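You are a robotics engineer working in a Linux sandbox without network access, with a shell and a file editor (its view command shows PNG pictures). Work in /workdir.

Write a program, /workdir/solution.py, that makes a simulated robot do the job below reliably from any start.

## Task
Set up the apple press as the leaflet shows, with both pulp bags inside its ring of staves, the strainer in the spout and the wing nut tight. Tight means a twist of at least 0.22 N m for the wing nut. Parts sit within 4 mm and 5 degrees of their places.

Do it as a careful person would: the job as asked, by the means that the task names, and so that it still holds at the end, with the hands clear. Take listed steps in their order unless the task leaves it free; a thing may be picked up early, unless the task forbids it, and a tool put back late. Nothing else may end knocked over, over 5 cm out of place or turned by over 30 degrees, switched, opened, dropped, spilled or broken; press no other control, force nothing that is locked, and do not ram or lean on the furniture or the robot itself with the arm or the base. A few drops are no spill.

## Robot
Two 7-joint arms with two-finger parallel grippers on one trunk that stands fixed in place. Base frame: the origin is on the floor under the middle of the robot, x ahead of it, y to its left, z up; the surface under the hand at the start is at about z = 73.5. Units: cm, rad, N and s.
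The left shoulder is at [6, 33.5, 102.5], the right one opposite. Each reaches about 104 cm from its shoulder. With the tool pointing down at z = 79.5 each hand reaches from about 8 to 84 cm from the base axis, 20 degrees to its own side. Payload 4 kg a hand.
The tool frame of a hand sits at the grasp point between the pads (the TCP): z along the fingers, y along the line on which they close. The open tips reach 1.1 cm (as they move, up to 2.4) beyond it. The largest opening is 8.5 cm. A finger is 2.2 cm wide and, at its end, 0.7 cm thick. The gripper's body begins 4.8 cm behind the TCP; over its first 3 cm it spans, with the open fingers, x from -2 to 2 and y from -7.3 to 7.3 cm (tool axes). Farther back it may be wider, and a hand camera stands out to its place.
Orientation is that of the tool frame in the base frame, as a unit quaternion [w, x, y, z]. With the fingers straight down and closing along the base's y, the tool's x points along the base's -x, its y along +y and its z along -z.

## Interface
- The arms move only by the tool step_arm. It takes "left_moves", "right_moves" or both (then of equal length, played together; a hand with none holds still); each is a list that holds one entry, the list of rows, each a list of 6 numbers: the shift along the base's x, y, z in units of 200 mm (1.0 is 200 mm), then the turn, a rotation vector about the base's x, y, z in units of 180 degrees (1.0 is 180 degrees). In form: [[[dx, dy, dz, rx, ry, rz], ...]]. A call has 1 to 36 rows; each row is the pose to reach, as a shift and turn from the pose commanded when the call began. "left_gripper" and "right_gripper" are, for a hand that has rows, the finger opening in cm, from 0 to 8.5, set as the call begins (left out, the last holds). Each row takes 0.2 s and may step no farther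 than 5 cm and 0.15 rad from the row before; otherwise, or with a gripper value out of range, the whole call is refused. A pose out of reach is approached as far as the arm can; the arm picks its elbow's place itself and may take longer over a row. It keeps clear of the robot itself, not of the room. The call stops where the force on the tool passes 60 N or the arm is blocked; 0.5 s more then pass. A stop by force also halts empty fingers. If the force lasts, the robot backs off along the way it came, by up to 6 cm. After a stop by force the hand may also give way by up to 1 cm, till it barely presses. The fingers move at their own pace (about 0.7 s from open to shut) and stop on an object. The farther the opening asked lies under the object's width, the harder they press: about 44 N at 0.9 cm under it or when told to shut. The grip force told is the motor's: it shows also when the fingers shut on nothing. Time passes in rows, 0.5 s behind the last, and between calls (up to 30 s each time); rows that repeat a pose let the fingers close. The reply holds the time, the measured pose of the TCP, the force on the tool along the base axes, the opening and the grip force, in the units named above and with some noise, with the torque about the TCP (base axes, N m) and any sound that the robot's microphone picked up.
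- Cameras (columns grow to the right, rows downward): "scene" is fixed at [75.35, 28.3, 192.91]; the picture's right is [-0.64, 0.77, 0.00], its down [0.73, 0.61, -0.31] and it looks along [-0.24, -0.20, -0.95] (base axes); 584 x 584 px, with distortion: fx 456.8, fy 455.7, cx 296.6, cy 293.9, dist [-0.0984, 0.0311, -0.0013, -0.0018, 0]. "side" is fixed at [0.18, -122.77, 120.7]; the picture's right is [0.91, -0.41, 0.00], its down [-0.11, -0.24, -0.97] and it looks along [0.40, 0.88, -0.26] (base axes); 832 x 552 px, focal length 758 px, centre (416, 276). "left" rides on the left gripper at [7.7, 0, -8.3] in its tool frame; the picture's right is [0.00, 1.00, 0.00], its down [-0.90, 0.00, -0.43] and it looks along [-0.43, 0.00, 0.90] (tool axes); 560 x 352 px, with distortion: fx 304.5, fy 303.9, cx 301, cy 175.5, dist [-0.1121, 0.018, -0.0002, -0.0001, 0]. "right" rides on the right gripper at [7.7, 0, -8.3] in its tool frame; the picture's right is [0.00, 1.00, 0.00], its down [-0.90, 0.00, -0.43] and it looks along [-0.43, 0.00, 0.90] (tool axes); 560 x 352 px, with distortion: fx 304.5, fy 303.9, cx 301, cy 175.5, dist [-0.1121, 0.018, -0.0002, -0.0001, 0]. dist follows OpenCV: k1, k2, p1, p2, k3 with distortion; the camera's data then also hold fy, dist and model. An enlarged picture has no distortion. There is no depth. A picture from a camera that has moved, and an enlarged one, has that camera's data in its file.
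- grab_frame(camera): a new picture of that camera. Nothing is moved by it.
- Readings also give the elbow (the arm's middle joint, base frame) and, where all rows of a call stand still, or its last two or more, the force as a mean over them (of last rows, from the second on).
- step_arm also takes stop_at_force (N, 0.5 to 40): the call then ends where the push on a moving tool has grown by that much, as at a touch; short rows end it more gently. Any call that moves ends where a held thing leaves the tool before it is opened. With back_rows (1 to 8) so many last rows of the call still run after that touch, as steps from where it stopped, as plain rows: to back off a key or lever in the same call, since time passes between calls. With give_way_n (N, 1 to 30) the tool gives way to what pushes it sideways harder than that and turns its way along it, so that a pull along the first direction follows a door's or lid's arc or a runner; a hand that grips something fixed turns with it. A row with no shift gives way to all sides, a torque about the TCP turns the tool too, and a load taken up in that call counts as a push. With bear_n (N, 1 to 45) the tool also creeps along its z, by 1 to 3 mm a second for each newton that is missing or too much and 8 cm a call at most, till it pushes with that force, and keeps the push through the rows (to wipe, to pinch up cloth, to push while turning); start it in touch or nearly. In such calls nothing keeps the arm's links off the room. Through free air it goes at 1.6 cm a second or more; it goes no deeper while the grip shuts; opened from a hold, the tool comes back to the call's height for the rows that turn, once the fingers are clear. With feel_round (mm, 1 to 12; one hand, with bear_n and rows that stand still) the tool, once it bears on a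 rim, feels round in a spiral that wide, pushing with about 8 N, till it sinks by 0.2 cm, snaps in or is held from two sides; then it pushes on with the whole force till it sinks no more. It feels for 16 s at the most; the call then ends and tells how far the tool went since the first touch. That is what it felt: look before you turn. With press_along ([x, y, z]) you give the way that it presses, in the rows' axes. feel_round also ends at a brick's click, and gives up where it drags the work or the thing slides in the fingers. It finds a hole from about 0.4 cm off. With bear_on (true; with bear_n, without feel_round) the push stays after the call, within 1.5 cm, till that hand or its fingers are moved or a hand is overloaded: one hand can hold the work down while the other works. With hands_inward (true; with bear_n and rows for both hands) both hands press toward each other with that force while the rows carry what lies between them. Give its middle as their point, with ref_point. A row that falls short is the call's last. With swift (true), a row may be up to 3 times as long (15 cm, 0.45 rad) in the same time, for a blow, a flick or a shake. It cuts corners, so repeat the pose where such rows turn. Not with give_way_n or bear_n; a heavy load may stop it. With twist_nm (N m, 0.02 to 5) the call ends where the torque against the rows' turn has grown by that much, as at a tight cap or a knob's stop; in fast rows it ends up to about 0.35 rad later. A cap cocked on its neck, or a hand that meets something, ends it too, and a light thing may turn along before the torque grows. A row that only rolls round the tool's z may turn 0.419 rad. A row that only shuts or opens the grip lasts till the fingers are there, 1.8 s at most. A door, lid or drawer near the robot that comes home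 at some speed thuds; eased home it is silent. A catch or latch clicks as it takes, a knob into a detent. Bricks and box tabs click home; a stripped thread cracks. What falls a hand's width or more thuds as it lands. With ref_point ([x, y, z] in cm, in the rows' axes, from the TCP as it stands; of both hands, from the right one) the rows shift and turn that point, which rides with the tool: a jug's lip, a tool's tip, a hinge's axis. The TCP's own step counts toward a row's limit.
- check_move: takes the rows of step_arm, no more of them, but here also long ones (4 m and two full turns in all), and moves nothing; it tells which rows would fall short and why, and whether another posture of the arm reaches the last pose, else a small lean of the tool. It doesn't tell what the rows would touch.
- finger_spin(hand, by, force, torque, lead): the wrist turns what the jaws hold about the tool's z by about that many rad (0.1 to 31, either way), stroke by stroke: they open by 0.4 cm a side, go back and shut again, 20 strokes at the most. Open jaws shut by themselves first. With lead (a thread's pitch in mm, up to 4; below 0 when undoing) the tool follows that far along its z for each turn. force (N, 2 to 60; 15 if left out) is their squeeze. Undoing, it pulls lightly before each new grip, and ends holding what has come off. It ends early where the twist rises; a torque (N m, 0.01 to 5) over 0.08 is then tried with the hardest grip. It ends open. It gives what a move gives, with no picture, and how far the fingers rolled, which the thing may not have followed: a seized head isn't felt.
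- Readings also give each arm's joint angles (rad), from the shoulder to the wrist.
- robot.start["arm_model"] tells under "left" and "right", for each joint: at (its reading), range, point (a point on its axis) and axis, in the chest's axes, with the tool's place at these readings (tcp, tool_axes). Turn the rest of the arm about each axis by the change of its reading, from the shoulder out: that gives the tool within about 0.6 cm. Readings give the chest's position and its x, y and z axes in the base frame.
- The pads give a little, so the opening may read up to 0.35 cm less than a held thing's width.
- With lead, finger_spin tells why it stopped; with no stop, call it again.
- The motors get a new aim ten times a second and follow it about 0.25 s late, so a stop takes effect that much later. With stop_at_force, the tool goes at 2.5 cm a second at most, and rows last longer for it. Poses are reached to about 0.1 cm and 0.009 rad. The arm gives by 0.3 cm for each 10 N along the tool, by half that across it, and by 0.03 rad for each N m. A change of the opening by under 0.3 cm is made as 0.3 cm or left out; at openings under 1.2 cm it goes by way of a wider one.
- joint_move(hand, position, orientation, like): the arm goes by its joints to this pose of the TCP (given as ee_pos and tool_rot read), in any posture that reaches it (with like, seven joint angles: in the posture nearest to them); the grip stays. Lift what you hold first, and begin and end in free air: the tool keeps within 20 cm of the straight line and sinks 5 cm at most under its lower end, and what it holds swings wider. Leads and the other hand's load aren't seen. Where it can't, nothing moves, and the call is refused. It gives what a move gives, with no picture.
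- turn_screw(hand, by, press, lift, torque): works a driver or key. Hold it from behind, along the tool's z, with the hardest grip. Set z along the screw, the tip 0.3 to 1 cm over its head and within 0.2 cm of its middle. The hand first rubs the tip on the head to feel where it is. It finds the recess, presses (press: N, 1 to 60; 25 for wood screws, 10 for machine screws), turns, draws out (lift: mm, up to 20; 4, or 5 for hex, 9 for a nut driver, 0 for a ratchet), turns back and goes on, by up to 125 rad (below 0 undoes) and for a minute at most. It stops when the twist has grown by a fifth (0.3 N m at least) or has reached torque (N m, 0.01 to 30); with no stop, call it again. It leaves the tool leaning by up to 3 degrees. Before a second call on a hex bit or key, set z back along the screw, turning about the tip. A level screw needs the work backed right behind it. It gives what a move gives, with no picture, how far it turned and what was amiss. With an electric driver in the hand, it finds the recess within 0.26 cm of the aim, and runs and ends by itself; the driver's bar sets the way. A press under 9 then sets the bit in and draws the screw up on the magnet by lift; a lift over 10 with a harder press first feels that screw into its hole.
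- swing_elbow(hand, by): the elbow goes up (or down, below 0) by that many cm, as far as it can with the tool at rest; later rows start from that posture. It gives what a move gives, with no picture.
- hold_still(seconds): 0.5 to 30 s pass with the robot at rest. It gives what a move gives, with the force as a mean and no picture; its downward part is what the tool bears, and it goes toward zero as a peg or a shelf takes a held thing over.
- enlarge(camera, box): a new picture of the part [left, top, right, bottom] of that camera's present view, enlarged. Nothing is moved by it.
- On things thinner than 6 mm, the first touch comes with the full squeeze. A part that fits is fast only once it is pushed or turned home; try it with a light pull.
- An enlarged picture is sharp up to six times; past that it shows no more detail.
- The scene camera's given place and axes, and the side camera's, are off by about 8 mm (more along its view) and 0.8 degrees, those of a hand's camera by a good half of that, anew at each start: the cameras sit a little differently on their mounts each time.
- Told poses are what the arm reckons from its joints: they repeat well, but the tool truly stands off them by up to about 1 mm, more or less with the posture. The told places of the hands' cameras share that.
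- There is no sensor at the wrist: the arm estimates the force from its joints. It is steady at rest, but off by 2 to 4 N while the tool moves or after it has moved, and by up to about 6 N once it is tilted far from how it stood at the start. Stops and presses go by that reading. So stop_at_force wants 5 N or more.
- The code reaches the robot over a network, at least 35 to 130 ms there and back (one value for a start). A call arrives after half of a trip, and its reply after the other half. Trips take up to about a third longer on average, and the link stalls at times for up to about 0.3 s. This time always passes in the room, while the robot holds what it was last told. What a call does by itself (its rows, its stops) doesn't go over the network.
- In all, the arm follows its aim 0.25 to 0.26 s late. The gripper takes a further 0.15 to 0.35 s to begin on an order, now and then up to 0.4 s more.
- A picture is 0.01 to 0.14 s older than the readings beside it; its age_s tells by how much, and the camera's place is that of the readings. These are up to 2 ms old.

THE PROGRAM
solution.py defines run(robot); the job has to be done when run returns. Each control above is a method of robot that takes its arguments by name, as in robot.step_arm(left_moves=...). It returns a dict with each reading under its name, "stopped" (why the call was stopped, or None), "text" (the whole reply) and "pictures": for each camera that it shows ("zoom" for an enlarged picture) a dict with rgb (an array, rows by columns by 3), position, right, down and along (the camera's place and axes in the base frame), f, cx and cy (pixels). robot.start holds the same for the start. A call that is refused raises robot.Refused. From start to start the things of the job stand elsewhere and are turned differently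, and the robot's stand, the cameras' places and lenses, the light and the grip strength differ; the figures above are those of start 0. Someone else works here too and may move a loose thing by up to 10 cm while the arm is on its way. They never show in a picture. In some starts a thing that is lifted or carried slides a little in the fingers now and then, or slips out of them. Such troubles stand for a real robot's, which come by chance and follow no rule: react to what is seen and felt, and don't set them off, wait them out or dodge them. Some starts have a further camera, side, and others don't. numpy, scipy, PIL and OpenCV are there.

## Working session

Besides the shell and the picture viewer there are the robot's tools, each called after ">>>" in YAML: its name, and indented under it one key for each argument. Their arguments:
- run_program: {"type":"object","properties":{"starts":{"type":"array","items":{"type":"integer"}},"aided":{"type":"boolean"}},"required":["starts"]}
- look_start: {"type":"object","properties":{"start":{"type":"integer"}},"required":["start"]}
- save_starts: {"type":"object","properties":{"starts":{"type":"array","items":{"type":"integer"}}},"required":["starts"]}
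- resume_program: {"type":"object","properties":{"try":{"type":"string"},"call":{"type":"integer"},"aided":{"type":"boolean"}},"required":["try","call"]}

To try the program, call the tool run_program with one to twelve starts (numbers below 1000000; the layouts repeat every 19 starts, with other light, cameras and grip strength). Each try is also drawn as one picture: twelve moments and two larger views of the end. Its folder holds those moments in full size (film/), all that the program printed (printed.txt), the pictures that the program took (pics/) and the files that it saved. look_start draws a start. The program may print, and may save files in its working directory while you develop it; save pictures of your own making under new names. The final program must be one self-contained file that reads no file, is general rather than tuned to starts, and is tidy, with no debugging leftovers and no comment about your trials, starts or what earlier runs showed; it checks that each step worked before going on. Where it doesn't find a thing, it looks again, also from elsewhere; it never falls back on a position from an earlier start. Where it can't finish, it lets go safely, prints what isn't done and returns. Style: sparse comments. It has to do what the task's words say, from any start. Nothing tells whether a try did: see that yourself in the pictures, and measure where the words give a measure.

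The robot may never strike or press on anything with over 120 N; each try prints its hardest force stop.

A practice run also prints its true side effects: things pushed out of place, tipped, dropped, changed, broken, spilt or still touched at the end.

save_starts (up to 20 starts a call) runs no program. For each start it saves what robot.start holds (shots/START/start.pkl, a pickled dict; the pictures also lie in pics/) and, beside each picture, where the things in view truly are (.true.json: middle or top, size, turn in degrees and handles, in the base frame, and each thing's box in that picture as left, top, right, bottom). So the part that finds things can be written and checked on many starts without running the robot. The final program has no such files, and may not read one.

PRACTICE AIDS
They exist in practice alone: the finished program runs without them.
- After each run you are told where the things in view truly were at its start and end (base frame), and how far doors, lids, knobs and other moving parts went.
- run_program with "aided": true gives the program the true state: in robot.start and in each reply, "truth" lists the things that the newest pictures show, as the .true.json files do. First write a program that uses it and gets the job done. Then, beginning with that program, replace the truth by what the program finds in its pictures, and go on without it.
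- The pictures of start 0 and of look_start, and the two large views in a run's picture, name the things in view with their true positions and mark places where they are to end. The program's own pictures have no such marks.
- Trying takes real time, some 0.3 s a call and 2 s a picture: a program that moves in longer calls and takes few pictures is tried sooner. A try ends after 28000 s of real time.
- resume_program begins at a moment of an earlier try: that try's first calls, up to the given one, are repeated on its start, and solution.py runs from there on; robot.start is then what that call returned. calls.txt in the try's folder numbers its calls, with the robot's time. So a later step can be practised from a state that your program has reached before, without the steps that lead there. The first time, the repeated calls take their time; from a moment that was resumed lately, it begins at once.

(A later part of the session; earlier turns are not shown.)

```bash
cd /workdir; cat src/20_parts.py src/30_vision.py
```

```text
# ---------------------------------------------------------------- shapes of the parts

def disc(r, n=48):
    a = np.arange(n) * 2 * PI / n
    return r * np.c_[np.cos(a), np.sin(a)]


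def oblong(hx, hy, x=0.0, y=0.0):
    return np.array([[-hx, -hy], [hx, -hy], [hx, hy], [-hx, hy]]) + [x, y]


def stack(*layers):
    """Corners of a convex solid from (outline, height) layers."""
    return np.vstack([np.c_[xy, np.full(len(xy), z)] for xy, z in layers])


def prism(xy, z0, z1):
    return stack((xy, z0), (xy, z1))


def drum(r, z0, z1, bevel):
    return stack((disc(r - bevel), z0), (disc(r), z0 + bevel), (disc(r), z1 - bevel), (disc(r - bevel), z1))


def bar(hx, hy, height, bevel):
    end, side = oblong(hx - bevel, hy - bevel), oblong(hx, hy)
    return stack((end, 0), (side, bevel), (side, height - bevel), (end, height))


def along(points, spacing, closed=True, measure=None):
    """Evenly spaced points on a polyline, with its direction there."""
    points = np.asarray(points, float)
    measure = points if measure is None else measure
    if closed:
        points, measure = np.vstack([points, points[:1]]), np.vstack([measure, measure[:1]])
    s = np.r_[0, np.cumsum(np.linalg.norm(np.diff(measure, axis=0), axis=1))]
    n = int(np.clip(s[-1] / spacing, 2, 400))
    at = (np.arange(n) + 0.5) * s[-1] / n
    i = np.searchsorted(s, at) - 1
    d = points[i + 1] - points[i]
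    return points[i] + d * ((at - s[i]) / (s[i + 1] - s[i]))[:, None], d / np.linalg.norm(d, axis=1)[:, None]


def crease(xy, z, spacing, shade=0, closed=True):
    """An edge seen from above: point, direction and shade (1: brighter on its left, -1: darker)."""
    P, D = along(np.c_[xy, np.full(len(xy), z)], spacing, closed)
    return np.c_[P, D, np.full(len(P), shade)]


def border(xy, z0, z1, spacing, closed=True):
    """An upright wall round the left of a polyline: point, outward normal, foot and top."""
    P, D = along(xy, spacing, closed)
    return np.c_[P, D[:, 1], -D[:, 0], np.tile([z0, z1], (len(P), 1))]


def turn_creases(E, a):
    return np.c_[E[:, :3] @ rot_z(a).T, E[:, 3:6] @ rot_z(a).T, E[:, 6]]


def box(hx, hy, z0, z1, x=0.0, y=0.0):
    return [0, x, y, hx, hy, z0, z1]


def ring(r0, r1, z0, z1, x=0.0, y=0.0):
    return [1, x, y, r0 or -r1, r1, z0, z1]


def skin(block):
    kind, x, y, a, b, z0, z1 = block
    xy = disc(b, 4 * int(np.clip(1.5 * b, 2, 12))) if kind else np.vstack([oblong(a, b), along(oblong(a, b), 1.5)[0]])
    return stack(*[(xy + [x, y], z) for z in np.linspace(z0, z1, int((z1 - z0) / 2) + 2)])


def spins(period):
    return [flat(yaw=a) for a in np.arange(0, 2 * PI - 0.01, period or rad(15))]


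class Posture:
    """How a thing rests on the table: the borders and some inner points that show from above."""

    def __init__(self, borders, core=(), period=2 * PI, local=np.eye(4)):
        self.borders, self.core, self.period, self.local = np.vstack(borders), np.array(core, float), period, local


class Shape:
    """bulk is the room taken; solids (by their outlines) and creases give the edges to fit."""

    def __init__(self, name, bulk, solids=(), creases=(), posture=None, colour="warm", period=2 * PI, reversible=False):
        self.name, self.solids, self.posture, self.colour = name, list(solids), posture, colour
        self.period, self.reversible = period, reversible
        self.bulk = np.array(bulk, float)
        self.creases = np.vstack(creases) if creases else np.zeros((0, 7))
        self.cloud = np.vstack([skin(b) for b in self.bulk])
        self.low, self.high = self.cloud.min(0), self.cloud.max(0)
        self.middle = (self.low + self.high) / 2
        self.radius = np.linalg.norm(self.cloud - self.middle, axis=1).max()
        self.flip = pose(self.high[2] * UP, np.diag([1.0, -1.0, -1.0]))

    def distance(self, P):
        """Signed distance of points in the shape's frame from its bulk."""
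        kind, x, y, a, b, z0, z1 = self.bulk.T
        x, y, z = P[..., :1] - x, P[..., 1:2] - y, P[..., 2:]
        r = np.hypot(x, y)
        d = np.array([np.where(kind, a - r, abs(x) - a), np.where(kind, r - b, abs(y) - b), np.maximum(z0 - z, z - z1)])
        return (np.sqrt((np.maximum(d, 0) ** 2).sum(0)) + np.minimum(d.max(0), 0)).min(-1)

    def likes(self, T):
        """The poses in which the shape looks the same as at T."""
        return [P @ S for P in (T, T @ self.flip)[:1 + self.reversible] for S in spins(self.period)]

    def head_up(self, T):
        return T @ self.flip if self.reversible and T[2, 2] < 0 else T

    def foot(self, T):
        """The height of the lowest point over the table."""
        return apply(T, self.cloud)[:, 2].min() - TABLE


class Thing:
    """A shape at a pose; it moves along with its holder, in which it may fill a place."""

    def __init__(self, shape, local, holder=None, place=None):
        self.shape, self.local, self.holder, self.place = shape, local, holder, place

    @property
    def T(self):
        return self.holder.T @ self.local if self.holder else self.local

    @property
    def middle(self):
        return apply(self.T, self.shape.middle)

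    def put(self, T, holder=None, place=None):
        self.local, self.holder, self.place = inv(holder.T) @ T if holder else T, holder, place

    def move(self, T):
        self.put(T, self.holder, self.place)

    def surround(self, margin):
        return np.vstack([apply(self.T, self.shape.cloud) + [x, y, 0] for x, y in disc(margin, 4)])


def clearance(shape, T, things, enough):
    """The least distance between a shape and these things, if that is less than enough."""
    least = enough
    for thing in things:
        other, M = thing.shape, inv(T) @ thing.T
        if least < -1 or shape.distance(apply(M, other.middle)) > other.radius + least:
            continue
        for A, B, N in ((shape, other, M), (other, shape, inv(M))):
            P = apply(N, B.cloud)
            P = P[(abs(P - A.middle) < A.high - A.middle + least).all(1)]
            if len(P):
                least = min(least, A.distance(P).min())
    return least


@functools.lru_cache(None)
def hand_shape(gap):
    """Fingers, knuckles, body, wrist and camera in the tool frame."""
    tip, g = reach(gap), gap / 2
    parts = [(1.1, g, g + 0.7, tip - 0.65, tip), (1.1, g, g + 1.33, tip - 4, tip - 0.65),
             (1.3, g, g + 3.1, tip - 5, tip - 4), (1.4, min(g, 1.2), g + 3.7, tip - 5.8, tip - 5),
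             (1.4, min(g, 1.2), g + 4.3, -4.8, tip - 5.8)]
    fingers = [box(hx, (y1 - y0) / 2, z0, z1, 0, side * (y0 + y1) / 2) for hx, y0, y1, z0, z1 in parts for side in (1, -1)]
    return Shape("hand", fingers + [box(2.0, 5.8 + gap / 5.7, -7.8, -4.8), ring(0, 4.4, -24, -7.8), ring(0, 6.5, -36, -24),
                                    box(0.9, 1.8, -12, -7.8, -4.6), box(3.5, 1.8, -13.5, -7.4, 6.8), box(2.2, 4.8, -16.3, -13.5, 5.6)])


FLOOR, SOCKET_TOP, SPINDLE_TOP, RING_R, SLOT_X, BAG_X = 5.0, 7.2, 19.7, 6.0, 12.0, 2.8
SOCKET_ANGLES = rad(15 + 30 * np.arange(12))


def pan_creases():
    socket = np.vstack([crease(oblong(0.886, 1.385, RING_R), SOCKET_TOP, 0.55, 1),
                        crease(oblong(0.722, 1.221, RING_R), SOCKET_TOP, 0.55, -1)])
    out = [turn_creases(socket, a) for a in SOCKET_ANGLES]
    out += [crease(disc(10.6, 180)[6:-5], 6.88, 0.6, 0, False), crease(disc(10.09, 180)[6:-5], 6.88, 0.6, -1, False)]
    for s in (1, -1):
        out.append(crease([(10.7, 1.73 * s), (13.4, 1.73 * s)], 6.84, 0.25, 0, False))
        out += [crease([(x, 0.93 * s), (x, 1.33 * s)], 6.88, 0.1, -shade * s, False)
                for x, shade in ((11.5, 1), (11.7, -1), (12.3, 1), (12.5, -1))]
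    return out


def bag_outline(r, x):
    a = np.linspace(-1, 1, 25) * np.arccos(x / r)
    return r * np.c_[np.cos(a), np.sin(a)] - [BAG_X, 0]


def leaflet_border():
    rise = np.arange(1.0, 12, 1.5)
    sides = [np.c_[0.6 * rise, 21 * s + 0 * rise, 0 * rise, s + 0 * rise, rise, rise] for s in (1, -1)]
    return sides + [border([(0, 21), (0, -21)], 0.2, 0.2, 1.5, False)]


WING = np.array([(1.3, 0.47), (3.7, 1.13), (3.95, 1.39), (3.95, 2.77), (3.76, 3.12), (3.36, 3.3), (2.42, 3.3), (1.3, 2.07)])
LUG = np.array([(7.3, -0.68), (8.64, -0.68), (8.64, 0.68), (7.3, 0.68)])
BAG_LAYERS = [(4.35, 1.07, 0), (4.78, 0.77, 0.88), (4.88, 0.8, 2.2)]
RACK_HOLES = list(itertools.product((-5.4, 0, 5.4), (-2.6, 2.6)))
LYING = rot_v((-PI / 2, 0, 0))

PAN = Shape("pan", [ring(0, 10.4, 4.3, FLOOR), ring(10.1, 10.6, FLOOR, 6.9), ring(5.1, 7.0, FLOOR, SOCKET_TOP),
                    box(1.7, 1.73, 4.5, 6.85, SLOT_X), ring(0, 0.6, FLOOR, SPINDLE_TOP), box(5.0, 0.6, FLOOR, 5.7)]
            + [ring(0, 1.3, 0, 4.3, x, y) for x, y in disc(-10, 3)], [], pan_creases(),
            Posture([border(disc(10.5)[2:-1], 4.8, 6.9, 2.2, False),
                     border([(11.2, -1.73), (13.6, -1.73), (13.6, 1.73), (11.2, 1.73)], 4.8, 6.9, 0.8, False)], disc(9.8, 5)),
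            "red")
SPINDLE = Shape("spindle", [ring(0, 0.6, 17, SPINDLE_TOP)], [drum(0.6, 17, SPINDLE_TOP, 0.09)],
                [crease(disc(0.51), SPINDLE_TOP, 0.08)], period=0)
RACK = Shape("rack", [box(7.8, 5.0, 0, 2.4)], [prism(oblong(7.8, 5.0), 0, 2.4)],
             [crease(oblong(1.18, 0.68, x, y), 2.4, 0.35, -1) for x, y in RACK_HOLES],
             Posture([border(oblong(7.8, 5.0), 0, 2.4, 1.2)], disc(3, 5), PI), period=PI)
TRAY = Shape("tray", [box(5.0, 2.25, 0, 1.55)], [prism(oblong(5.0, 2.25), 0, 1.55)], [crease(oblong(1.37, 0.2, 2.5), 1.55, 0.15, -1)],
             Posture([border(oblong(5.0, 2.2), 0, 1.55, 0.8)], [(0, 1.2), (0, -1.2)], PI), period=PI)
JUG = Shape("jug", [ring(0, 7.5, 0, 28)], [], [], Posture([border(disc(5.6), 0, 12, 1.2)], disc(3, 5), 0), period=0)
LEAFLET = Shape("leaflet", [box(9 - 1.2 * k, 21.5, 0, 4 * k + 3, 8.5 + 1.2 * k) for k in range(7)], [], [],
                Posture(leaflet_border(), [(1, y) for y in (-20, -7, 7, 20)]), "paper")
STRAINER = Shape("strainer", [box(1.3, 0.15, 0, 3.8)], [bar(1.3, 0.155, 3.8, 0.045)], [crease(oblong(1.255, 0.11), 3.8, 0.08)],
                 period=PI)
BAG = Shape("pulp bag", [box(0.9, 4.5, 0.7, 5.3, -1.1), box(0.75, 4.0, 0, 6, -1.0), box(1.6, 3.2, 0.7, 5.3, -0.4),
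                         box(1.5, 2.2, 0, 6, -0.2), box(2.0, 1.8, 0.7, 5.3)],
            [stack(*[(bag_outline(r, x), h) for r, x, z in BAG_LAYERS for h in (z, 6 - z)])], [],
            Posture([border(bag_outline(4.75, 0.85), 0.5, 5.4, 0.7)], [(0, 0), (-0.8, 2), (-0.8, -2)]), reversible=True)
STAVE = Shape("stave", [box(1.1, 0.6, 0, 11)], [bar(1.1, 0.6, 11, 0.2)], [crease(oblong(0.9, 0.4), 11, 0.12)],
              period=PI, reversible=True)
LUGS = Shape("lugs", [box(0.8, 0.7, 0, 2.0, s * 7.85) for s in (1, -1)], [], [crease(s * LUG, 1.85, 0.1, 0, False) for s in (1, -1)])
HOOP = Shape("hoop", [ring(5.9, 7.15, 0, 1.9), *LUGS.bulk], [prism(s * LUG, 0.1, 1.93) for s in (1, -1)],
             [crease(disc(7.08, 120), 1.86, 0.4), crease(disc(5.89, 120), 1.86, 0.4)],
             Posture([border(disc(7.15), 0, 1.9, 2.0), border(disc(5.9)[::-1], 1.9, 0.3, 2.0)], period=0), "dark", PI)
PLATE = Shape("plate", [ring(0, 4.9, 0, 1.4), ring(0, 1.6, 0, 3.4)], [drum(4.9, 0, 1.4, 0.2), drum(1.6, 1.3, 3.4, 0.05)],
              [crease(disc(0.655), 3.4, 0.12, -1)], Posture([border(disc(4.9), 0, 1.3, 1.0)], disc(3, 5), 0), period=0)
BLOCK = Shape("block", [ring(0, 2.4, 0, 3.6)], [drum(2.4, 0, 3.6, 0.2)], [],
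              Posture([border(disc(2.4), 0.1, 3.5, 0.6)], disc(1.6, 5), 0), period=0, reversible=True)
WASHER = Shape("washer", [ring(0, 1.6, 0, 0.4)], [drum(1.61, 0, 0.4, 0.05)],
               [crease(disc(0.735), 0.4, 0.08), crease(disc(1.56), 0.4, 0.15)], period=0, reversible=True)
NUT = Shape("wing nut", [ring(0, 1.39, 0, 2.13), box(3.98, 0.35, 0.8, 3.3)],
            [drum(1.39, 0, 2.13, 0.11)] + [np.array([(s * x, y, z) for x, z in WING for y in (-0.35, 0.35)]) for s in (1, -1)],
            [crease(disc(0.8), 2.13, 0.15)],
            Posture([border(np.vstack([[(1.3, 0)], WING, WING[::-1] * [-1, 1], [(-1.3, 0)]]) - [0, 1.5], 1.2, 1.7, 0.55)],
                    [(0, -0.5), (2.8, 0.6), (-2.8, 0.6)], local=pose((0, -1.5, 1.4), LYING)), "red", PI)

# A place's depth is the way from first touch to home; a part may be let go at the heights in slack.
Place = collections.namedtuple("Place", "shape local depth push landmark slack", defaults=(13, None, (0,)))
ANYWHERE = Place(None, None, 1.4, 7)
PLACES = {
    PAN: [Place(STRAINER, flat(SLOT_X, 0, FLOOR, PI / 2), 1.9, 10, PAN, (0, 0.8)),
          *[Place(BAG, flat(0, s * (BAG_X + 0.05), FLOOR, s * PI / 2), 2.2, 13, PAN) for s in (1, -1)],
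          *[Place(STAVE, flat(yaw=a) @ flat(RING_R, 0, FLOOR, PI / 2), 2.2, 13, PAN) for a in SOCKET_ANGLES],
          Place(HOOP, flat(z=14.4, yaw=PI / 2), 1.6),
          Place(PLATE, flat(z=11.0), 8.7),
          Place(BLOCK, flat(z=14.4), 5.3),
          Place(WASHER, flat(z=18.0), 1.7, 8, SPINDLE, (0.45,)),
          Place(NUT, flat(z=19.38), 0.5, 7, SPINDLE)],
    RACK: [Place(STAVE, flat(x, y, 0.6), 1.8, 10, RACK) for x, y in RACK_HOLES],
    TRAY: [Place(STRAINER, flat(2.5, 0, 0.4), 1.15, 8, TRAY), Place(WASHER, flat(-2.5, 0, 2.4), 0.8, 8, TRAY)],
}

# ---------------------------------------------------------------- vision

FREE = np.eye(6)
ON_TABLE = FREE[[0, 1, 5]]
SPANS = (0.4, 0.3, 0.2, 0.15, 0.1, 0.07)


def ramp(x, low, high):
    return np.clip((x - low) / (high - low), 0, 1)


class View:
    """A hand camera's picture without distortion, and where it was taken from."""

    def __init__(self, picture, tcp, gap, error, margin):
        rgb = np.ascontiguousarray(picture["rgb"])
        self.f, self.centre = picture["f"], np.array([picture["cx"], picture["cy"]])
        if picture.get("dist") is not None:
            K = np.array([[self.f, 0, picture["cx"]], [0, picture.get("fy", self.f), picture["cy"]], [0, 0, 1]])
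            straight = K.copy()
            straight[1, 1] = self.f
            rgb = cv2.undistort(rgb, K, np.array(picture["dist"], float), None, straight)
        self.rgb = rgb
        self.img = cv2.GaussianBlur(rgb.astype(np.float32), (0, 0), 0.7)
        u, _, vt = np.linalg.svd(np.array([picture["right"], picture["down"], picture["along"]], float).T)
        self.tool = pose(tcp, u @ vt @ MOUNT[:3, :3].T)
        self.correct(error)
        self.blocked = np.ones(rgb.shape[:2], np.uint8)
        self.blocked[3:-3, 3:-3] = 0
        self.cover([apply(self.tool, prism(oblong(a + margin, b + margin, x, y), z0, z1 + margin))
                    for _, x, y, a, b, z0, z1 in hand_shape(round(gap, 1)).bulk[:10]])
        self.maps, self.grains = {}, {}

    def correct(self, error):
        T = self.tool @ MOUNT @ error
        self.C, self.R = pos(T), T[:3, :3]

    def project(self, P):
        q = (P - self.C) @ self.R
        return q[..., :2] / np.maximum(q[..., 2:], 0.5) * self.f + self.centre

    def look_up(self, image, P):
        uv = np.rint(self.project(P)).astype(int)
        h, w = image.shape[:2]
        return image[np.clip(uv[..., 1], 0, h - 1), np.clip(uv[..., 0], 0, w - 1)]

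    def sees(self, P):
        return self.look_up(self.blocked, P) == 0

    def cover(self, solids, mask=None):
        for solid in solids:
            hull = cv2.convexHull(np.clip(self.project(solid), -9000, 9000).astype(np.int32))
            cv2.fillConvexPoly(self.blocked if mask is None else mask, hull, 1)

    def colour(self, name):
        """Colour classes from 0 to 1, judged against the table's grey."""
        if not self.maps:
            r, g, b = np.log(self.img + 6).transpose(2, 0, 1)
            grey = (r - b < 0.12) & (g > np.log(50)) & (g < np.log(215)) & (g - r < 0.25) & (self.blocked == 0)
            warm0, red0, light0 = [np.median(c[grey]) if grey.sum() > 200 else np.median(c) for c in (r - b, r - g, g)]
            bleached = ramp(g - light0, 0.2, 0.5) * (0.15 * (g - b - (warm0 - red0) > 0.06) + 0.3 * (self.img[..., 1] > 245))
            self.maps = dict(warm=ramp(r - b - warm0 + bleached, 0.1, 0.22), red=ramp(r - g - red0, 0.4, 0.6), dark=-g,
                             paper=ramp(np.maximum(r, g) - light0, 0.2, 0.4))
        return self.maps[name]

    def grain(self, blur):
        """Sharp edges as vectors of twice their angle, blurred by so many pixels."""
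        if not self.grains:
            sharp = np.log(self.img + 20) - cv2.GaussianBlur(np.log(self.img + 20), (0, 0), 2.0)
            gx, gy = [cv2.Sobel(sharp, cv2.CV_32F, *order, scale=0.125) for order in ((1, 0), (0, 1))]
            xx, yy, xy = (gx * gx).sum(2), (gy * gy).sum(2), (gx * gy).sum(2)
            self.grains[0] = np.dstack([yy - xx, -2 * xy]) / (xx + yy + 6 * np.median(xx + yy) + 1e-5)[..., None]
        blur = round(blur, 1)
        if blur not in self.grains:
            self.grains[blur] = cv2.GaussianBlur(self.grains[0], (0, 0), blur)
        return self.grains[blur]

    def hidden(self, P, things):
        """Which points lie in or behind these things."""
        rays = (self.C - P) / np.linalg.norm(self.C - P, axis=1)[:, None]
        out = np.zeros(len(P), bool)
        for thing in things:
            to_middle = thing.middle - P
            t = (to_middle * rays).sum(1)
            near = ~out & (np.linalg.norm(to_middle - t[:, None] * rays, axis=1) < thing.shape.radius)
            if near.any():
                M, t = inv(thing.T), np.maximum(t[near] - thing.shape.radius, 0.1)
                start, way = apply(M, P[near]), rays[near] @ M[:3, :3].T
                least = np.inf
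                for _ in range(14):
                    d = thing.shape.distance(start + t[:, None] * way)
                    least, t = np.minimum(least, d), t + np.maximum(d, 0.15)
                out[near] = least < 0.02
        return out

    def edges(self, shape, T, things=()):
        """The shape's edges that this picture should show: points, directions and shades."""
        solids = [apply(T, s) for s in shape.solids]
        E = shape.creases if (self.C - apply(T, shape.high)) @ T[:3, 2] > 0 else shape.creases[:0]
        out = [np.c_[apply(T, E[:, :3]), E[:, 3:6] @ T[:3, :3].T, E[:, 6]]]
        for solid in solids:
            uv = self.project(solid).astype(np.float32)
            hull = cv2.convexHull(uv, returnPoints=False)[:, 0]
            P, D = along(solid[hull], 6.0, measure=uv[hull])
            others = np.zeros_like(self.blocked)
            depth = norm(solid.mean(0) - self.C)
            self.cover([s for s in solids if s is not solid and norm(s.mean(0) - self.C) < depth + 0.5], others)
            out.append(np.c_[P, D, np.zeros(len(P))][self.look_up(others, P) == 0])
        E = np.vstack(out)
        E = E[self.sees(E[:, :3])]
        return E[~self.hidden(E[:, :3], things)]

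    def headings(self, P, Q):
        """The picture's directions from points P to Q."""
        d = self.project(Q) - self.project(P)
        return d / (np.linalg.norm(d, axis=-1, keepdims=True) + 1e-9)

    def backing(self, grain, P, d):
        """How strongly the picture shows an edge along d at P."""
        g = self.look_up(grain, P)
        return self.sees(P) * (g[..., 0] * (d[..., 0] ** 2 - d[..., 1] ** 2) + g[..., 1] * 2 * d[..., 0] * d[..., 1])

    def support(self, shape, T, things=()):
        """The share of the shape's edges that the picture shows, in the direction where it is least."""
        E = self.edges(shape, T, things)
        P, d = E[:, :3], self.headings(E[:, :3], E[:, :3] + 0.01 * E[:, 3:6])
        shown = d[self.backing(self.grain(max(1.2, 0.035 * self.f / norm(pos(T) - self.C))), P, d) > 0.12]
        return np.linalg.eigvals(np.linalg.solve(d.T @ d + 0.5 * np.eye(2), shown.T @ shown)).real.min()

    def match(self, E, span):
        """For each edge point: the way across it, and how far that way the picture's edge lies."""
        P, D = E[:, :3], E[:, 3:6]
        across = np.cross(D, self.C - P)
        across /= np.linalg.norm(across, axis=1)[:, None] + 1e-9
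        pixel = (P - self.C) @ self.R[:, 2] / self.f
        width = max(1.5, span / np.median(pixel))
        k = np.arange(-np.ceil(width) - 1, np.ceil(width) + 1.1, 0.5)
        profile = 0
        for j in (-1, 0, 1):
            Q = P[:, None] + pixel[:, None, None] * (across[:, None] * k[:, None] + j * D[:, None])
            uv = self.project(Q).astype(np.float32)
            profile = profile + cv2.remap(self.img, uv, None, cv2.INTER_LINEAR, borderMode=cv2.BORDER_REPLICATE) / 3
        slope = profile[:, 2:] - profile[:, :-2]
        k = k[1:-1]
        strength = np.linalg.norm(slope, axis=2) * (E[:, 6:] * slope.sum(2) <= 0)
        mid = strength[:, 1:-1]
        merit = np.sqrt(mid) * (mid >= strength[:, 2:]) * (mid > strength[:, :-2]) * np.exp(-0.5 * (k[1:-1] / width) ** 2)
        i, j = np.arange(len(P)), merit.argmax(1) + 1
        a, b, c = strength[i, j - 1], strength[i, j], strength[i, j + 1]
        offset = (k[j] + 0.25 * (a - c) / np.minimum(a - 2 * b + c, -1e-6)) * pixel
        return across, offset, (merit.max(1) > 0) & (b > 5)


def fit(views, shape, T, things=(), spans=SPANS, freedom=None, about=None, start=0.0, arm=None):
    """Moves T along the twists in freedom till the shape's edges lie on the pictures' edges.

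    The size of a twist tells how likely that move is. With arm, that hand's camera error is fitted too."""
    if freedom is None:
        freedom = ON_TABLE if shape.period or abs(T[2, 2]) < 0.999 else ON_TABLE[:2]
    pivot = apply(T, shape.middle) if about is None else about
    n = len(freedom)
    total = np.zeros(n) + start
    for span in spans:
        twist, rows, offsets = total @ freedom, [], []
        for view in views:
            E = view.edges(shape, twisted(T, twist, pivot), things)
            if not len(E):
                continue
            m, offset, found = view.match(E, span)
            J = np.c_[m, np.cross(E[:, :3] - pivot - twist[:3], m)] @ freedom.T
            if arm:
                J = np.c_[J, -m @ view.R, -np.cross(E[:, :3] - view.C, m) @ view.R]
            rows.append(J[found])
            offsets.append(offset[found])
        if sum(map(len, rows)) < 12:
            break
        J, e = np.vstack(rows), np.concatenate(offsets)
        x = np.zeros(J.shape[1])
        for _ in range(8):
            w = 1 / (1 + ((e - J @ x) / (0.35 * span)) ** 2) ** 2
            x = np.linalg.solve(J.T @ (J * w[:, None]) + 0.02 * np.eye(len(x)), J.T @ (w * e) - 0.02 * np.r_[total, 0 * x[n:]])
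        total += x[:n]
        if arm:
            arm.cam_error = arm.cam_error @ pose(x[n:-3], rot_v(x[-3:]))
            for view in views:
                view.correct(arm.cam_error)
    return twisted(T, total @ freedom, pivot)


def best_of(views, shape, T, poses, things, step):
    """Of poses near T, about step apart, the index of the one whose edges the pictures support most."""
    moves, scores = np.array(poses) @ inv(T), np.zeros(len(poses))
    for view in views:
        E = view.edges(shape, T, things)
        grain = view.grain(max(0.8, 0.5 * step * view.f / norm(pos(T) - view.C)))
        for i in range(0, len(moves) if len(E) else 0, 500):
            M = moves[i:i + 500]
            P, Q = [X @ M[:, :3, :3].transpose(0, 2, 1) + M[:, None, :3, 3] for X in (E[:, :3], E[:, :3] + 0.01 * E[:, 3:6])]
            scores[i:i + 500] += view.backing(grain, P, view.headings(P, Q)).sum(1)
    return int(scores.argmax())


def evidence(views, shape, T, things):
    """The support for a pose, leaving out the worst of several pictures."""
    return np.mean(sorted(view.support(shape, T, things) for view in views)[len(views) > 2:])


def template_scores(views, colour, borders, places, yaw, margin):
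    """How well the borders part a colour from the surroundings, for each place."""
    R = rot_z(yaw)[:2, :2]
    xy, normal = places[:, None] + borders[:, :2] @ R.T, borders[:, 2:4] @ R.T
    hits, seen = np.zeros(xy.shape[:2]), np.zeros(xy.shape[:2])
    for view in views:
        height = TABLE + np.where(((view.C[:2] - xy) * normal).sum(2) > 0, borders[:, 4], borders[:, 5])
        inner, outer = np.dstack([xy - margin * normal, height]), np.dstack([xy + 1.3 * margin * normal, height])
        valid = view.sees(inner) & view.sees(outer)
        a, b = view.look_up(view.colour(colour), inner), view.look_up(view.colour(colour), outer)
        hits += valid * (ramp(a - b, 0.03, 0.2) if colour == "dark" else a * (1 - b))
        seen += valid
    return (hits / np.maximum(seen, 1)).sum(1) / np.maximum((seen > 0).sum(1), 0.7 * len(borders))


def search(views, shape, centre, half, things=(), count=3):
    """The best poses on the table for a shape within a window, as (score, pose)."""
    posture = shape.posture
    score_at = functools.partial(template_scores, views, shape.colour, posture.borders)
    places, inside = grid(centre, half, 0.8), np.linalg.norm(posture.borders[:, :2], axis=1).min()
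    for thing in things:
        level = TABLE + (FLOOR if thing.shape is PAN else 1)
        places = places[thing.shape.distance(apply(inv(thing.T), np.c_[places, np.full(len(places), level)])) > 0.7 * inside]
    found = []
    for yaw in np.arange(0, 0.1 if shape is PAN else posture.period or 0.1, rad(10)):
        near = places
        if len(posture.core):
            core = apply(flat(z=TABLE + posture.borders[:, 5].mean(), yaw=yaw), np.c_[posture.core, np.zeros(len(posture.core))])
            core = np.c_[places, np.zeros(len(places))][:, None] + core
            seen = np.array([v.sees(core) for v in views])
            hits = np.array([v.look_up(v.colour(shape.colour), core) for v in views]) * seen
            near = places[hits.sum((0, 2)) > 0.55 * seen.sum((0, 2)) + 0.3]
        if len(near):
            scores = score_at(near, yaw, 0.55)
            found += [(scores[i], near[i], yaw) for i in np.argsort(-scores)[:60]]
    peaks = []
    for _, xy, yaw in sorted(found, key=lambda f: -f[0]):
        if len(peaks) < count and all(norm(xy - other) > 1.2 * shape.radius for other, _ in peaks):
            peaks.append((xy, yaw))
    out = []
    for xy, yaw in peaks:
        for window, step, turn, margin in ((0.8, 0.27, rad(4), 0.35), (0.24, 0.12, rad(1.5), 0.22)):
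            near = grid(xy, window, step)
            tries = yaw + turn * np.arange(-2, 3) if posture.period else np.zeros(1)
            if shape is PAN and margin > 0.3:
                tries = np.arange(0, 2 * PI, turn)
            scores = np.array([score_at(near, a, margin) for a in tries])
            i, j = np.nonzero(scores >= scores.max() - 0.005)
            xy, yaw = near[j].mean(0), tries[i[0]] + wrap(tries[i] - tries[i[0]]).mean()
        out.append((float(score_at(xy[None], yaw, 0.5)[0]), flat(*xy, TABLE, yaw) @ posture.local))
    return sorted(out, key=lambda o: -o[0])


def hoop_pose(views, T, things):
    """The hoop near T: first its ring, then its lugs, by their edges alone."""
    poses = [shifted(T, (x, y, 0)) for x, y in grid((0, 0), 2.1, 0.14)]
    T = poses[best_of(views, HOOP, T, poses, things, 0.14)]
    poses = [T @ flat(yaw=a) for a in rad(np.arange(0, 180, 0.7))]
    return poses[best_of(views, LUGS, T, poses, (), 0.14)]


def holes_down(views, T, things):
    """The strainer's pose with its foot at the end where the pictures show its holes."""
    ends = []
    for z in (0.95, 2.85):
        x, z = grid((0, z), (0.9, 0.6), 0.1).T
        P = apply(T, np.c_[x, 0 * x, z])
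        busy = [np.linalg.norm(v.look_up(v.grain(0.5), P), axis=1)[v.sees(P) & ~v.hidden(P, things)]
                for v in views if abs(unit(v.C - pos(T)) @ T[:3, 1]) > 0.4]
        ends.append(np.concatenate(busy + [np.full(30, 0.2)]).mean())
    return T @ STRAINER.flip if ends[1] > ends[0] else T
```

```bash
cd /workdir; cat src/35_hunt.py src/40_motion.py src/45_grasps.py
```

```text
# ---------------------------------------------------------------- finding a part that has fallen

@functools.lru_cache(None)
def wires_of(shape):
    """Points on a shape's sharp edges, from its middle: place, direction and the two faces' normals."""
    out = [np.c_[shape.creases[:, :6], np.tile(UP, (len(shape.creases), 2))]]
    for solid in shape.solids:
        hull = ConvexHull(solid)
        N = hull.equations[:, :3]
        for i, j in itertools.product(range(len(N)), range(3)):
            k = hull.neighbors[i, j]
            if k > i and N[i] @ N[k] < 0.85:
                a, b = solid[np.delete(hull.simplices[i], j)]
                n = int(norm(b - a) / 0.1) + 1
                P = a + np.outer((np.arange(n) + 0.5) / n, b - a)
                out.append(np.c_[P, np.tile(np.r_[unit(b - a), N[i], N[k]], (n, 1))])
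    return np.vstack(out) - np.r_[shape.middle, np.zeros(9)]


class Field:
    """The distance from the known things, on a grid over a part of the table."""
    STEP = 0.25

    def __init__(self, centre, half, things):
        self.origin = np.r_[centre[:2] - half, TABLE + 0.1]
        self.d = np.ones((int(2 * half / self.STEP),) * 2 + (84,), np.float32)
        for thing in things:
            corners, vague = apply(thing.T, thing.shape.cloud), 1.0 * (thing.shape in (LEAFLET, JUG))
            low, high = self.index(corners.min(0) - 2), self.index(corners.max(0) + 2) + 1
            part = self.d[tuple(map(slice, low, high))]
            layer = np.indices((1,) + part.shape[1:])[:, 0].transpose(1, 2, 0) + low
            for i in range(len(part)):
                d = thing.shape.distance(apply(inv(thing.T), self.origin + self.STEP * (layer + [i, 0, 0])))
                part[i] = np.minimum(part[i], np.maximum(d - vague, -0.1) if vague else d)

    def index(self, P):
        return np.clip(np.rint((P - self.origin) / self.STEP).astype(int), 0, np.array(self.d.shape) - 1)

    def at(self, P):
        return self.d[tuple(np.moveaxis(self.index(P), -1, 0))]


def edge_points(views, field, count=1500):
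    """Points in free space at which the pictures agree on an edge, and the edges' directions."""
    P = field.origin + field.STEP * np.argwhere(field.d > 0.2)
    strong = [(np.linalg.norm(v.grain(1), axis=2) > 0.2) & (v.blocked == 0) for v in views]
    P = P[sum(v.look_up(s, P).astype(int) for v, s in zip(views, strong)) >= min(3, len(views))]
    scatter = 0
    for v in views:
        g = v.look_up(v.grain(1), P)
        a = 0.5 * np.arctan2(g[:, 1], g[:, 0])
        n = np.cross(np.c_[np.cos(a), np.sin(a)] @ v.R[:, :2].T, P - v.C)
        n *= np.sqrt(np.linalg.norm(g, axis=1) / (n * n).sum(1))[:, None]
        scatter = scatter + n[:, :, None] * n[:, None]
    D = np.linalg.eigh(scatter)[1][:, :, 0]
    merit = sum(np.minimum(0.5, v.backing(v.grain(1), P + t * D, v.headings(P, P + 0.01 * D)))
                for v in views for t in (-0.6, -0.3, 0, 0.3, 0.6))
    best = spread(P, merit, 1.5, 6)[:count]
    return P[best], D[best]


def spread(P, merit, size, each):
    """The indices of the best points, with only so many in each cube of a size."""
    taken, chosen = collections.Counter(), []
    for i in np.argsort(-merit)[:20000]:
        cube = tuple(P[i] // size)
        taken[cube] += 1
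        if taken[cube] <= each:
            chosen.append(i)
    return np.array(chosen, int)


def random_frames(D, rng):
    """Rotations whose x lies along D."""
    Y = np.cross(D, rng.normal(size=D.shape))
    Y /= np.linalg.norm(Y, axis=1)[:, None]
    return np.stack([D, Y, np.cross(D, Y)], axis=2)


def wire_scores(views, field, wires, blur, p, R):
    """How well the pictures back the wires at each pose; a part neither floats nor lies in other things."""
    scores = []
    for i in range(0, len(p), 2000):
        P, D, A, B = [wires[:, k:k + 3] @ R[i:i + 2000].transpose(0, 2, 1) for k in (0, 3, 6, 9)]
        P = P + p[i:i + 2000, None]
        room, height = field.at(P), P[..., 2] - TABLE
        total = -8 * (np.maximum(0, -0.15 - room) + np.maximum(0, -0.1 - height))
        for v in views:
            facing = np.maximum(((v.C - P) * A).sum(2), ((v.C - P) * B).sum(2)) > 0
            total = total + facing * ((room > 0.1) * v.backing(v.grain(blur), P, v.headings(P, P + 0.01 * D)) - 0.03)
        scores.append(total.mean(1) - 0.2 * np.clip(np.minimum(room, height).min(1) - 0.3, 0, 1))
    return np.concatenate(scores)


def hunt(views, shape, centre, half, things, count=6, tries=120000):
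    """Likely poses of a part that may lie any way round: its edges are laid on those seen, then refined."""
    rng, field, W = np.random.default_rng(0), Field(centre, half, things), wires_of(shape)
    seeds, ways = edge_points(views, field)
    if not len(seeds):
        return []
    i, j = rng.integers(len(seeds), size=tries), rng.integers(len(W), size=tries)
    R = random_frames(ways[i] * rng.choice([-1, 1], (tries, 1)), rng) @ random_frames(W[j, 3:6], rng).transpose(0, 2, 1)
    p = seeds[i] - (R @ W[j, :3, None])[..., 0]
    for blur, keep, each, points in ((2.5, 500, 12, 40), (2.5, 160, 6, 90), (1.8, 70, 4, 150), (1.2, 30, 3, 200)):
        score = functools.partial(wire_scores, views, field, W[rng.permutation(len(W))[:points]], blur)
        s = score(p, R)
        best = spread(p, s, 2.0, each)[:keep]
        p, R, s = p[best], R[best], s[best]
        for _ in range(40):
            step = 0.12 * blur * rng.random((len(p), 1))
            turn = step * rng.normal(size=p.shape) * rng.choice([0.3, 1, 3], step.shape) / shape.radius
            q, S = p + step * rng.normal(size=p.shape), Rotation.from_rotvec(turn).as_matrix() @ R
            t = score(q, S)
            p[t > s], R[t > s], s = q[t > s], S[t > s], np.maximum(s, t)
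    return [shape.head_up(pose(p[k] - R[k] @ shape.middle, R[k])) for k in spread(p, s, 0.7, 1)[:count]]


def fit_freely(views, shape, T, things):
    """The better of two fits, with its evidence: in all six ways, and flat on the table."""
    T = fit(views, shape, T, things, SPANS, FREE)
    axis = max(np.vstack([T[:3, :3].T, -T[:3, :3].T]), key=lambda a: a[2])
    level = turned(T, unit(np.cross(axis, UP) + 1e-9) * np.arccos(min(axis[2], 1)), apply(T, shape.middle))
    level = fit(views, shape, raised(level, -shape.foot(level)), things)
    fits = [(evidence(views, shape, P, things) + bonus, P) for P, bonus in ((shape.head_up(T), 0), (shape.head_up(level), 0.03))]
    return max(fits, key=lambda f: f[0])


# ---------------------------------------------------------------- free paths and viewpoints

CLUTTER = Shape("whatever may have been moved", [box(90, 120, 0, 3.0, 60)])
CLUTTER.cloud = CLUTTER.cloud[:0]


class Bench:
    """The two arms among the things on the table."""

    def __init__(self, robot):
        self.left, self.right = self.arms = Arm(robot, "left"), Arm(robot, "right")
        self.things, self.lost, self.parked = [], [], set()

    def others(self, *apart):
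        return [t for t in self.things if t not in apart and t not in self.lost]

    def room(self, arm, gap, T, enough):
        """The clearance of a hand, with what it holds, at a pose."""
        things = self.others(arm.held) + [Thing(CLUTTER, flat(z=TABLE))]
        least = clearance(hand_shape(round(gap, 1)), T, things, enough)
        return clearance(arm.held.shape, T @ arm.held.local, things, least) if arm.held else least

    def ascent(self, arm, T, gap):
        """Poses up from T as far as the arm gets, leaning toward its shoulder or away where it needs that."""
        poses, axis, lean = [T], unit(np.cross(UP, arm.shoulder - pos(T))), 0
        limit = max(1.2, min(arm.solve(T)[1], 3) + 0.3)
        for height in np.arange(2.5, 127 - T[2, 3], 2.5):
            for lean in lean + np.array([0, 3, -3, 6, -6, 10, -10, 15, -15]):
                P = turned(raised(T, height), rad(lean) * axis, pos(T) + height * UP)
                if arm.solve(P)[1] < limit and (lean == 0 or self.room(arm, gap, P, 0.2) >= 0.2):
                    poses.append(P)
                    break
            else:
                break
        return poses

    def route(self, arm, goal, gap):
        """The lowest way up, across by the joints and down that keeps clear of everything."""
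        ends, best = (self.ascent(arm, arm.aim, arm.gap), self.ascent(arm, goal, gap)), (0, None)
        for level in np.arange(min(arm.T[2, 3], goal[2, 3], 120) + 1.2, 128, 2.5):
            up, down = [[T for T in poses if T[2, 3] < level] or poses[:1] for poses in ends]
            q0, q1 = arm.solve(up[-1])[0] if len(up) > 1 else arm.q, arm.solve(down[-1])[0]
            least = 3.5
            for T in arm.arc(up[-1], q0, down[-1], q1) if q1 is not None else ():
                least = self.room(arm, gap, T, least)
                if least <= best[0]:
                    break
            if least > best[0] and q1 is not None:
                best = least, (up, down[::-1], q1)
            if best[0] >= 3.5:
                break
        if best[0] <= max(0, 0.9 * min(self.room(arm, gap, T, 1) for T in (arm.T, goal))):
            raise Trouble("no free way for the %s arm" % arm.side)
        return best[1]

    def travel(self, arm, goal, gap=None, alone=True):
        """Takes a hand to a pose, with the other arm out of the way; gap is the opening to arrive with."""
        if alone:
            self.park(self.left if arm is self.right else self.right)
        self.parked.discard(arm)
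        up, down, q = self.route(arm, goal, gap or arm.gap)
        if len(up) > 1:
            arm.move(*up[1:])
            arm.expect(up[-1])
        arm.jaws(gap or arm.gap)
        arm.swing(down[0], q)
        if len(down) > 1:
            arm.move(*down[1:])
            arm.expect(goal)

    def park(self, arm):
        if arm not in self.parked:
            self.travel(arm, pose((30, 54 * arm.sign, 110), hand_rot(PI)), alone=False)
            self.parked.add(arm)

    def viewpoints(self, arm, point, distance, tilts=(0, 12, 24, 36), sides=(0,)):
        """Poses from which the hand's camera faces a point, as (cost, pose), cheapest first.

        The camera is tilted toward the shoulder, or so many degrees to a side of it."""
        axis, found = unit(np.cross(UP, arm.shoulder - point)), []
        for tilt, side, yaw in itertools.product(rad(tilts), rad(sides), rad(np.arange(0, 360, 20))):
            R = rot_v(tilt * rot_z(side) @ axis) @ hand_rot(yaw, CAMERA_PITCH) @ MOUNT[:3, :3]
            T = pose(point - distance * R[:, 2], R) @ inv(MOUNT)
            q, cost = arm.solve(T)
            if cost < 1.5:
                found.append((cost + 2 * tilt - abs(side) + 0.1 * abs(q[4:] - arm.q[4:]).sum(), T))
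        return (f for f in sorted(found, key=lambda f: f[0]) if self.room(arm, WIDE, f[1], 3.5) >= 3.5)

    def overlook(self, point, distance=34):
        """Brings a camera above a point and returns its arm."""
        options = [(cost + 0.3 * (arm in self.parked), T, arm) for arm in self.arms
                   for cost, T in itertools.islice(self.viewpoints(arm, point, distance), 1)]
        if not options:
            raise Trouble("no camera gets a view of the place")
        _, T, arm = min(options, key=lambda o: o[0])
        self.travel(arm, T, WIDE)
        return arm

    def look_round(self, point, distance, points=None):
        """Pictures of a place from above and from three sides."""
        arm = self.overlook(point, distance)
        views = [arm.view(points)]
        for sides in ((110, 85, 60), (0,), (-110, -85, -60)):
            for _, T in itertools.islice(self.viewpoints(arm, point, distance, (27, 37), sides), 1):
                self.travel(arm, T)
                views.append(arm.view(points))
        return views


# ---------------------------------------------------------------- grasps

HOVER = 5.0
Grasp = collections.namedtuple("Grasp", "tool width before after cost")
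# A part rests at T; the hand has it slack higher. It clears the site along pull and then up by rise, the open hand along way.
Site = collections.namedtuple("Site", "T holder place cost slack rise pull way", defaults=(None, ANYWHERE, 0, 0, HOVER, 0 * UP, UP))
Plan = collections.namedtuple("Plan", "cost arm thing grasp start goal")


def grasps(point, yaw, pad, openings, pitches, cost=0.0, frame=np.eye(4)):
    """Tool poses in a part's frame with the point pad behind the tips; openings: on the part, before and after."""
    rotations = [hand_rot(yaw, pitch) for pitch in rad(pitches)]
    return [Grasp(frame @ pose(point - R[:, 2] * (reach(openings[0]) - pad), R), *openings, cost) for R in rotations]


def slanted(height, yaw, depth, openings, pitches, cost):
    """Grasps for a lying part: the fingers' lower corners reach depth beyond its axis."""
    out = []
    for pitch, way in itertools.product(pitches, (1, -1)):
        point = rot_z(yaw) @ [way * (1.1 * np.cos(rad(pitch)) - depth), 0, height]
        out += grasps(point, yaw, 0, openings, [way * pitch], cost)
    return out


LEANS = np.array([0, -10, 10, -20, 20, -30, 30, -40, 40, 50])
SLANTS = np.array([40, 50, 60, 75, 90])
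BAG_LYING = [pose((0, 0, 3), np.array([[0, 0, s], [s, 0, 0], [0, 1.0, 0]])) for s in (1, -1)]
GRASPS = {
    STRAINER: grasps((0, 0, 3.2), PI / 2, 0.6, (2.6, 3.8, 3.3), LEANS) + grasps((0, 0, 3.2), 0, 0.6, (0.3, 1.8, 1.5), LEANS, 1)
    + slanted(2.6, PI / 2, 0.17, (2.6, 4.0, 3.3), SLANTS, 1),
    STAVE: grasps((0, 0, 10.2), 0, 0.85, (1.2, 2.6, 1.9), LEANS) + grasps((0, 0, 10.2), PI / 2, 0.85, (2.2, 3.4, 2.9), LEANS, 1.5)
    + [g for height, pitches, cost in ((8.8, SLANTS, 1), (7.0, (50, 70, 90), 2), (5.5, (70, 90), 2.5))
       for yaw, openings in ((PI / 2, (2.2, 3.6, 2.9)), (0, (1.2, 2.6, 1.9))) for g in slanted(height, yaw, 0.5, openings, pitches, cost)],
    BAG: [g for side, way, (off, before, cost) in itertools.product((1, -1), (1, -1), ((1.9, 5.6, 0), (2.3, 5.6, 0.4), (2.2, 4.3, 2)))
          for g in grasps((0, side * off, 5.0), way * PI / 2, 0.85, (3.9, before, 4.25), side * way * np.array([12, 20, 28, 36]), cost)]
    + grasps((0, 0, 4.8), PI / 2, 0.85, (4.05, 5.6, 4.7), LEANS[:7], 1) + grasps((0, 0, 4.8), -PI / 2, 0.85, (4.05, 5.6, 4.7), LEANS[:7], 1)
    + [g for frame, way, (x, pitches) in itertools.product(BAG_LYING, (1, -1), ((2.0, (45, 58, 70)), (0, (0, 20)))) for g in
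       grasps((way * x, 0, 0), (way < 0) * PI, 0.9, (6.0, 7.6, 6.8), np.r_[pitches], 1, frame)
       + grasps((way * x, 0, 0), (way > 0) * PI, 0.9, (6.0, 7.6, 6.8), -np.r_[pitches], 1, frame)],
    HOOP: [g for (yaw, cost), x in itertools.product(((PI, 0), (0, 2)), (8.35, 8.6)) for g in
           grasps((x, 0, 1.0), yaw, 0.6, (1.4, 3.0, 2.4), LEANS, cost + 2 * (x - 8.35))],
    PLATE: grasps((0, 0, 2.7), 0, 0.7, (3.2, 4.6, 3.9), LEANS),
    BLOCK: grasps((0, 0, 2.5), 0, 1.0, (4.8, 6.4, 5.6), np.r_[LEANS, -50, 60, 70]),
    WASHER: [g for tips, cost in ((-0.35, 0), (0, 1), (0.12, 3)) for g in grasps((0, 0, tips), 0, 0, (3.2, 4.4, 4.0), LEANS[:7], cost)],
    NUT: grasps((0, 0, 2.1), PI / 2, 0.7, (8.0, WIDE, WIDE), (60, 70, 50, 80, 90, 30, 10, 0))
    + grasps((0, 0, 2.1), PI / 2, 0.7, (8.0, WIDE, WIDE), (-60, -70, -50, -80, -90, -30, -10), 1),
}


def ways_off(tool):
    """The ways by which an open hand may come and go: up along the fingers' faces, or backward."""
    closing, ahead = tool[:3, 1], tool[:3, 2]
    return [unit(UP - closing[2] * closing), -ahead] if abs(closing[2]) < 0.7 else [unit(-ahead * [1, 1, 0])]


def hand_room(grasp, gap, site, things):
    """The clearance, up to 0.8, of a hand that opens so wide at a site, and its best way off."""
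    tool = raised(site.T, site.slack) @ grasp.tool

    def least_along(opening, shifts, least):
        for shift in shifts:
            if least > 0:
                T = shifted(tool, shift) @ flat(z=reach(grasp.width) - reach(opening))
                least = clearance(hand_shape(opening), T, things, least)
        return least

    over_table = apply(tool @ flat(z=reach(grasp.width) - reach(gap)), hand_shape(gap).cloud)[:, 2].min() - TABLE
    room = least_along(gap, [0 * UP], min(0.8, over_table + 0.15))
    room = least_along(grasp.width, [site.pull + h * UP for h in (0.5, 2, 4, 7)], room)
    return max(((least_along(gap, np.outer((1.5, 3, HOVER, 8), way), room) - 0.03 * k, way)
                for k, way in enumerate(ways_off(tool))), key=lambda o: o[0])


def shaft(shape, T, things):
    """How far a part has to rise from this pose to be clear of the other things."""
    return next((h + 1 for h in range(26, 5, -1) if clearance(shape, raised(T, h), things, 1.2) < 1.2), 6)


def starts_of(thing, pan):
    """The thing's site, in each of its like poses; from under the pan it is drawn out sideways."""
    pull = 0 * UP
    while thing.middle[2] < TABLE + 4 and any(clearance(thing.shape, shifted(thing.T, pull + h * UP), [pan], 0.5) < 0.3
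                                              for h in range(2, 8)):
        pull += unit((thing.middle - pos(pan.T)) * [1, 1, 0])
    return [Site(T, thing.holder, thing.place or ANYWHERE, pull=pull) for T in thing.shape.likes(thing.T)]


def goals_of(shape, sites, things):
    """Every way to set a part at one of these sites."""
    goals = []
    for site in sites:
        if site.holder:
            site = site._replace(rise=shaft(shape, site.T, things))
        poses = [site.T @ spin for spin in spins(0)] if site.place.landmark is SPINDLE else shape.likes(site.T)
        goals += [site._replace(T=T, slack=slack, cost=site.cost + 3 * k) for k, slack in enumerate(site.place.slack) for T in poses]
    return goals


def best_site(arm, grasp, gap, sites, things, bound):
    """The site at which a hand works most easily with this grasp, and the cost; None if that is over bound."""
    options = []
    for site in sites:
        tool = raised(site.T, site.slack) @ grasp.tool
        lean = PI - tilt_of(tool)
        cost = site.cost + lean * (lean + 0.3)
        if lean < rad(95) and cost < bound:
            options.append((cost, arm.solve(tool)[1], tool, site))
    best = bound, None
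    for cost, strain, tool, site in sorted(options, key=lambda o: o[0] + o[1]):
        if cost + strain >= best[0]:
            break
        cost += max(strain, arm.solve(shifted(tool, site.pull + site.rise * UP))[1])
        if cost < best[0]:
            room, way = hand_room(grasp, gap, site, things)
            if room > 0.08 and cost + 4 * (0.8 - room) ** 2 < best[0]:
                best = cost + 4 * (0.8 - room) ** 2, site._replace(way=way)
    return best


def plan_move(holds, thing, starts, goals, things):
    """The cheapest way to bring a part to one of the goals, or None; holds lists (arm, grasp, cost)."""
    best, alone = Plan(16.0, *[None] * 5), [Thing(thing.shape, np.eye(4))]
    for arm, grasp, cost in holds:
        if cost < best.cost and clearance(hand_shape(grasp.before), grasp.tool, alone, 1) > 0.04:
            taking, start = best_site(arm, grasp, grasp.before, starts, things, best.cost - cost)
            if start:
                setting, goal = best_site(arm, grasp, grasp.after, goals, things, best.cost - cost - taking)
                if goal:
                    best = Plan(cost + taking + setting, arm, thing, grasp, start, goal)
    return best if best.arm else None
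```

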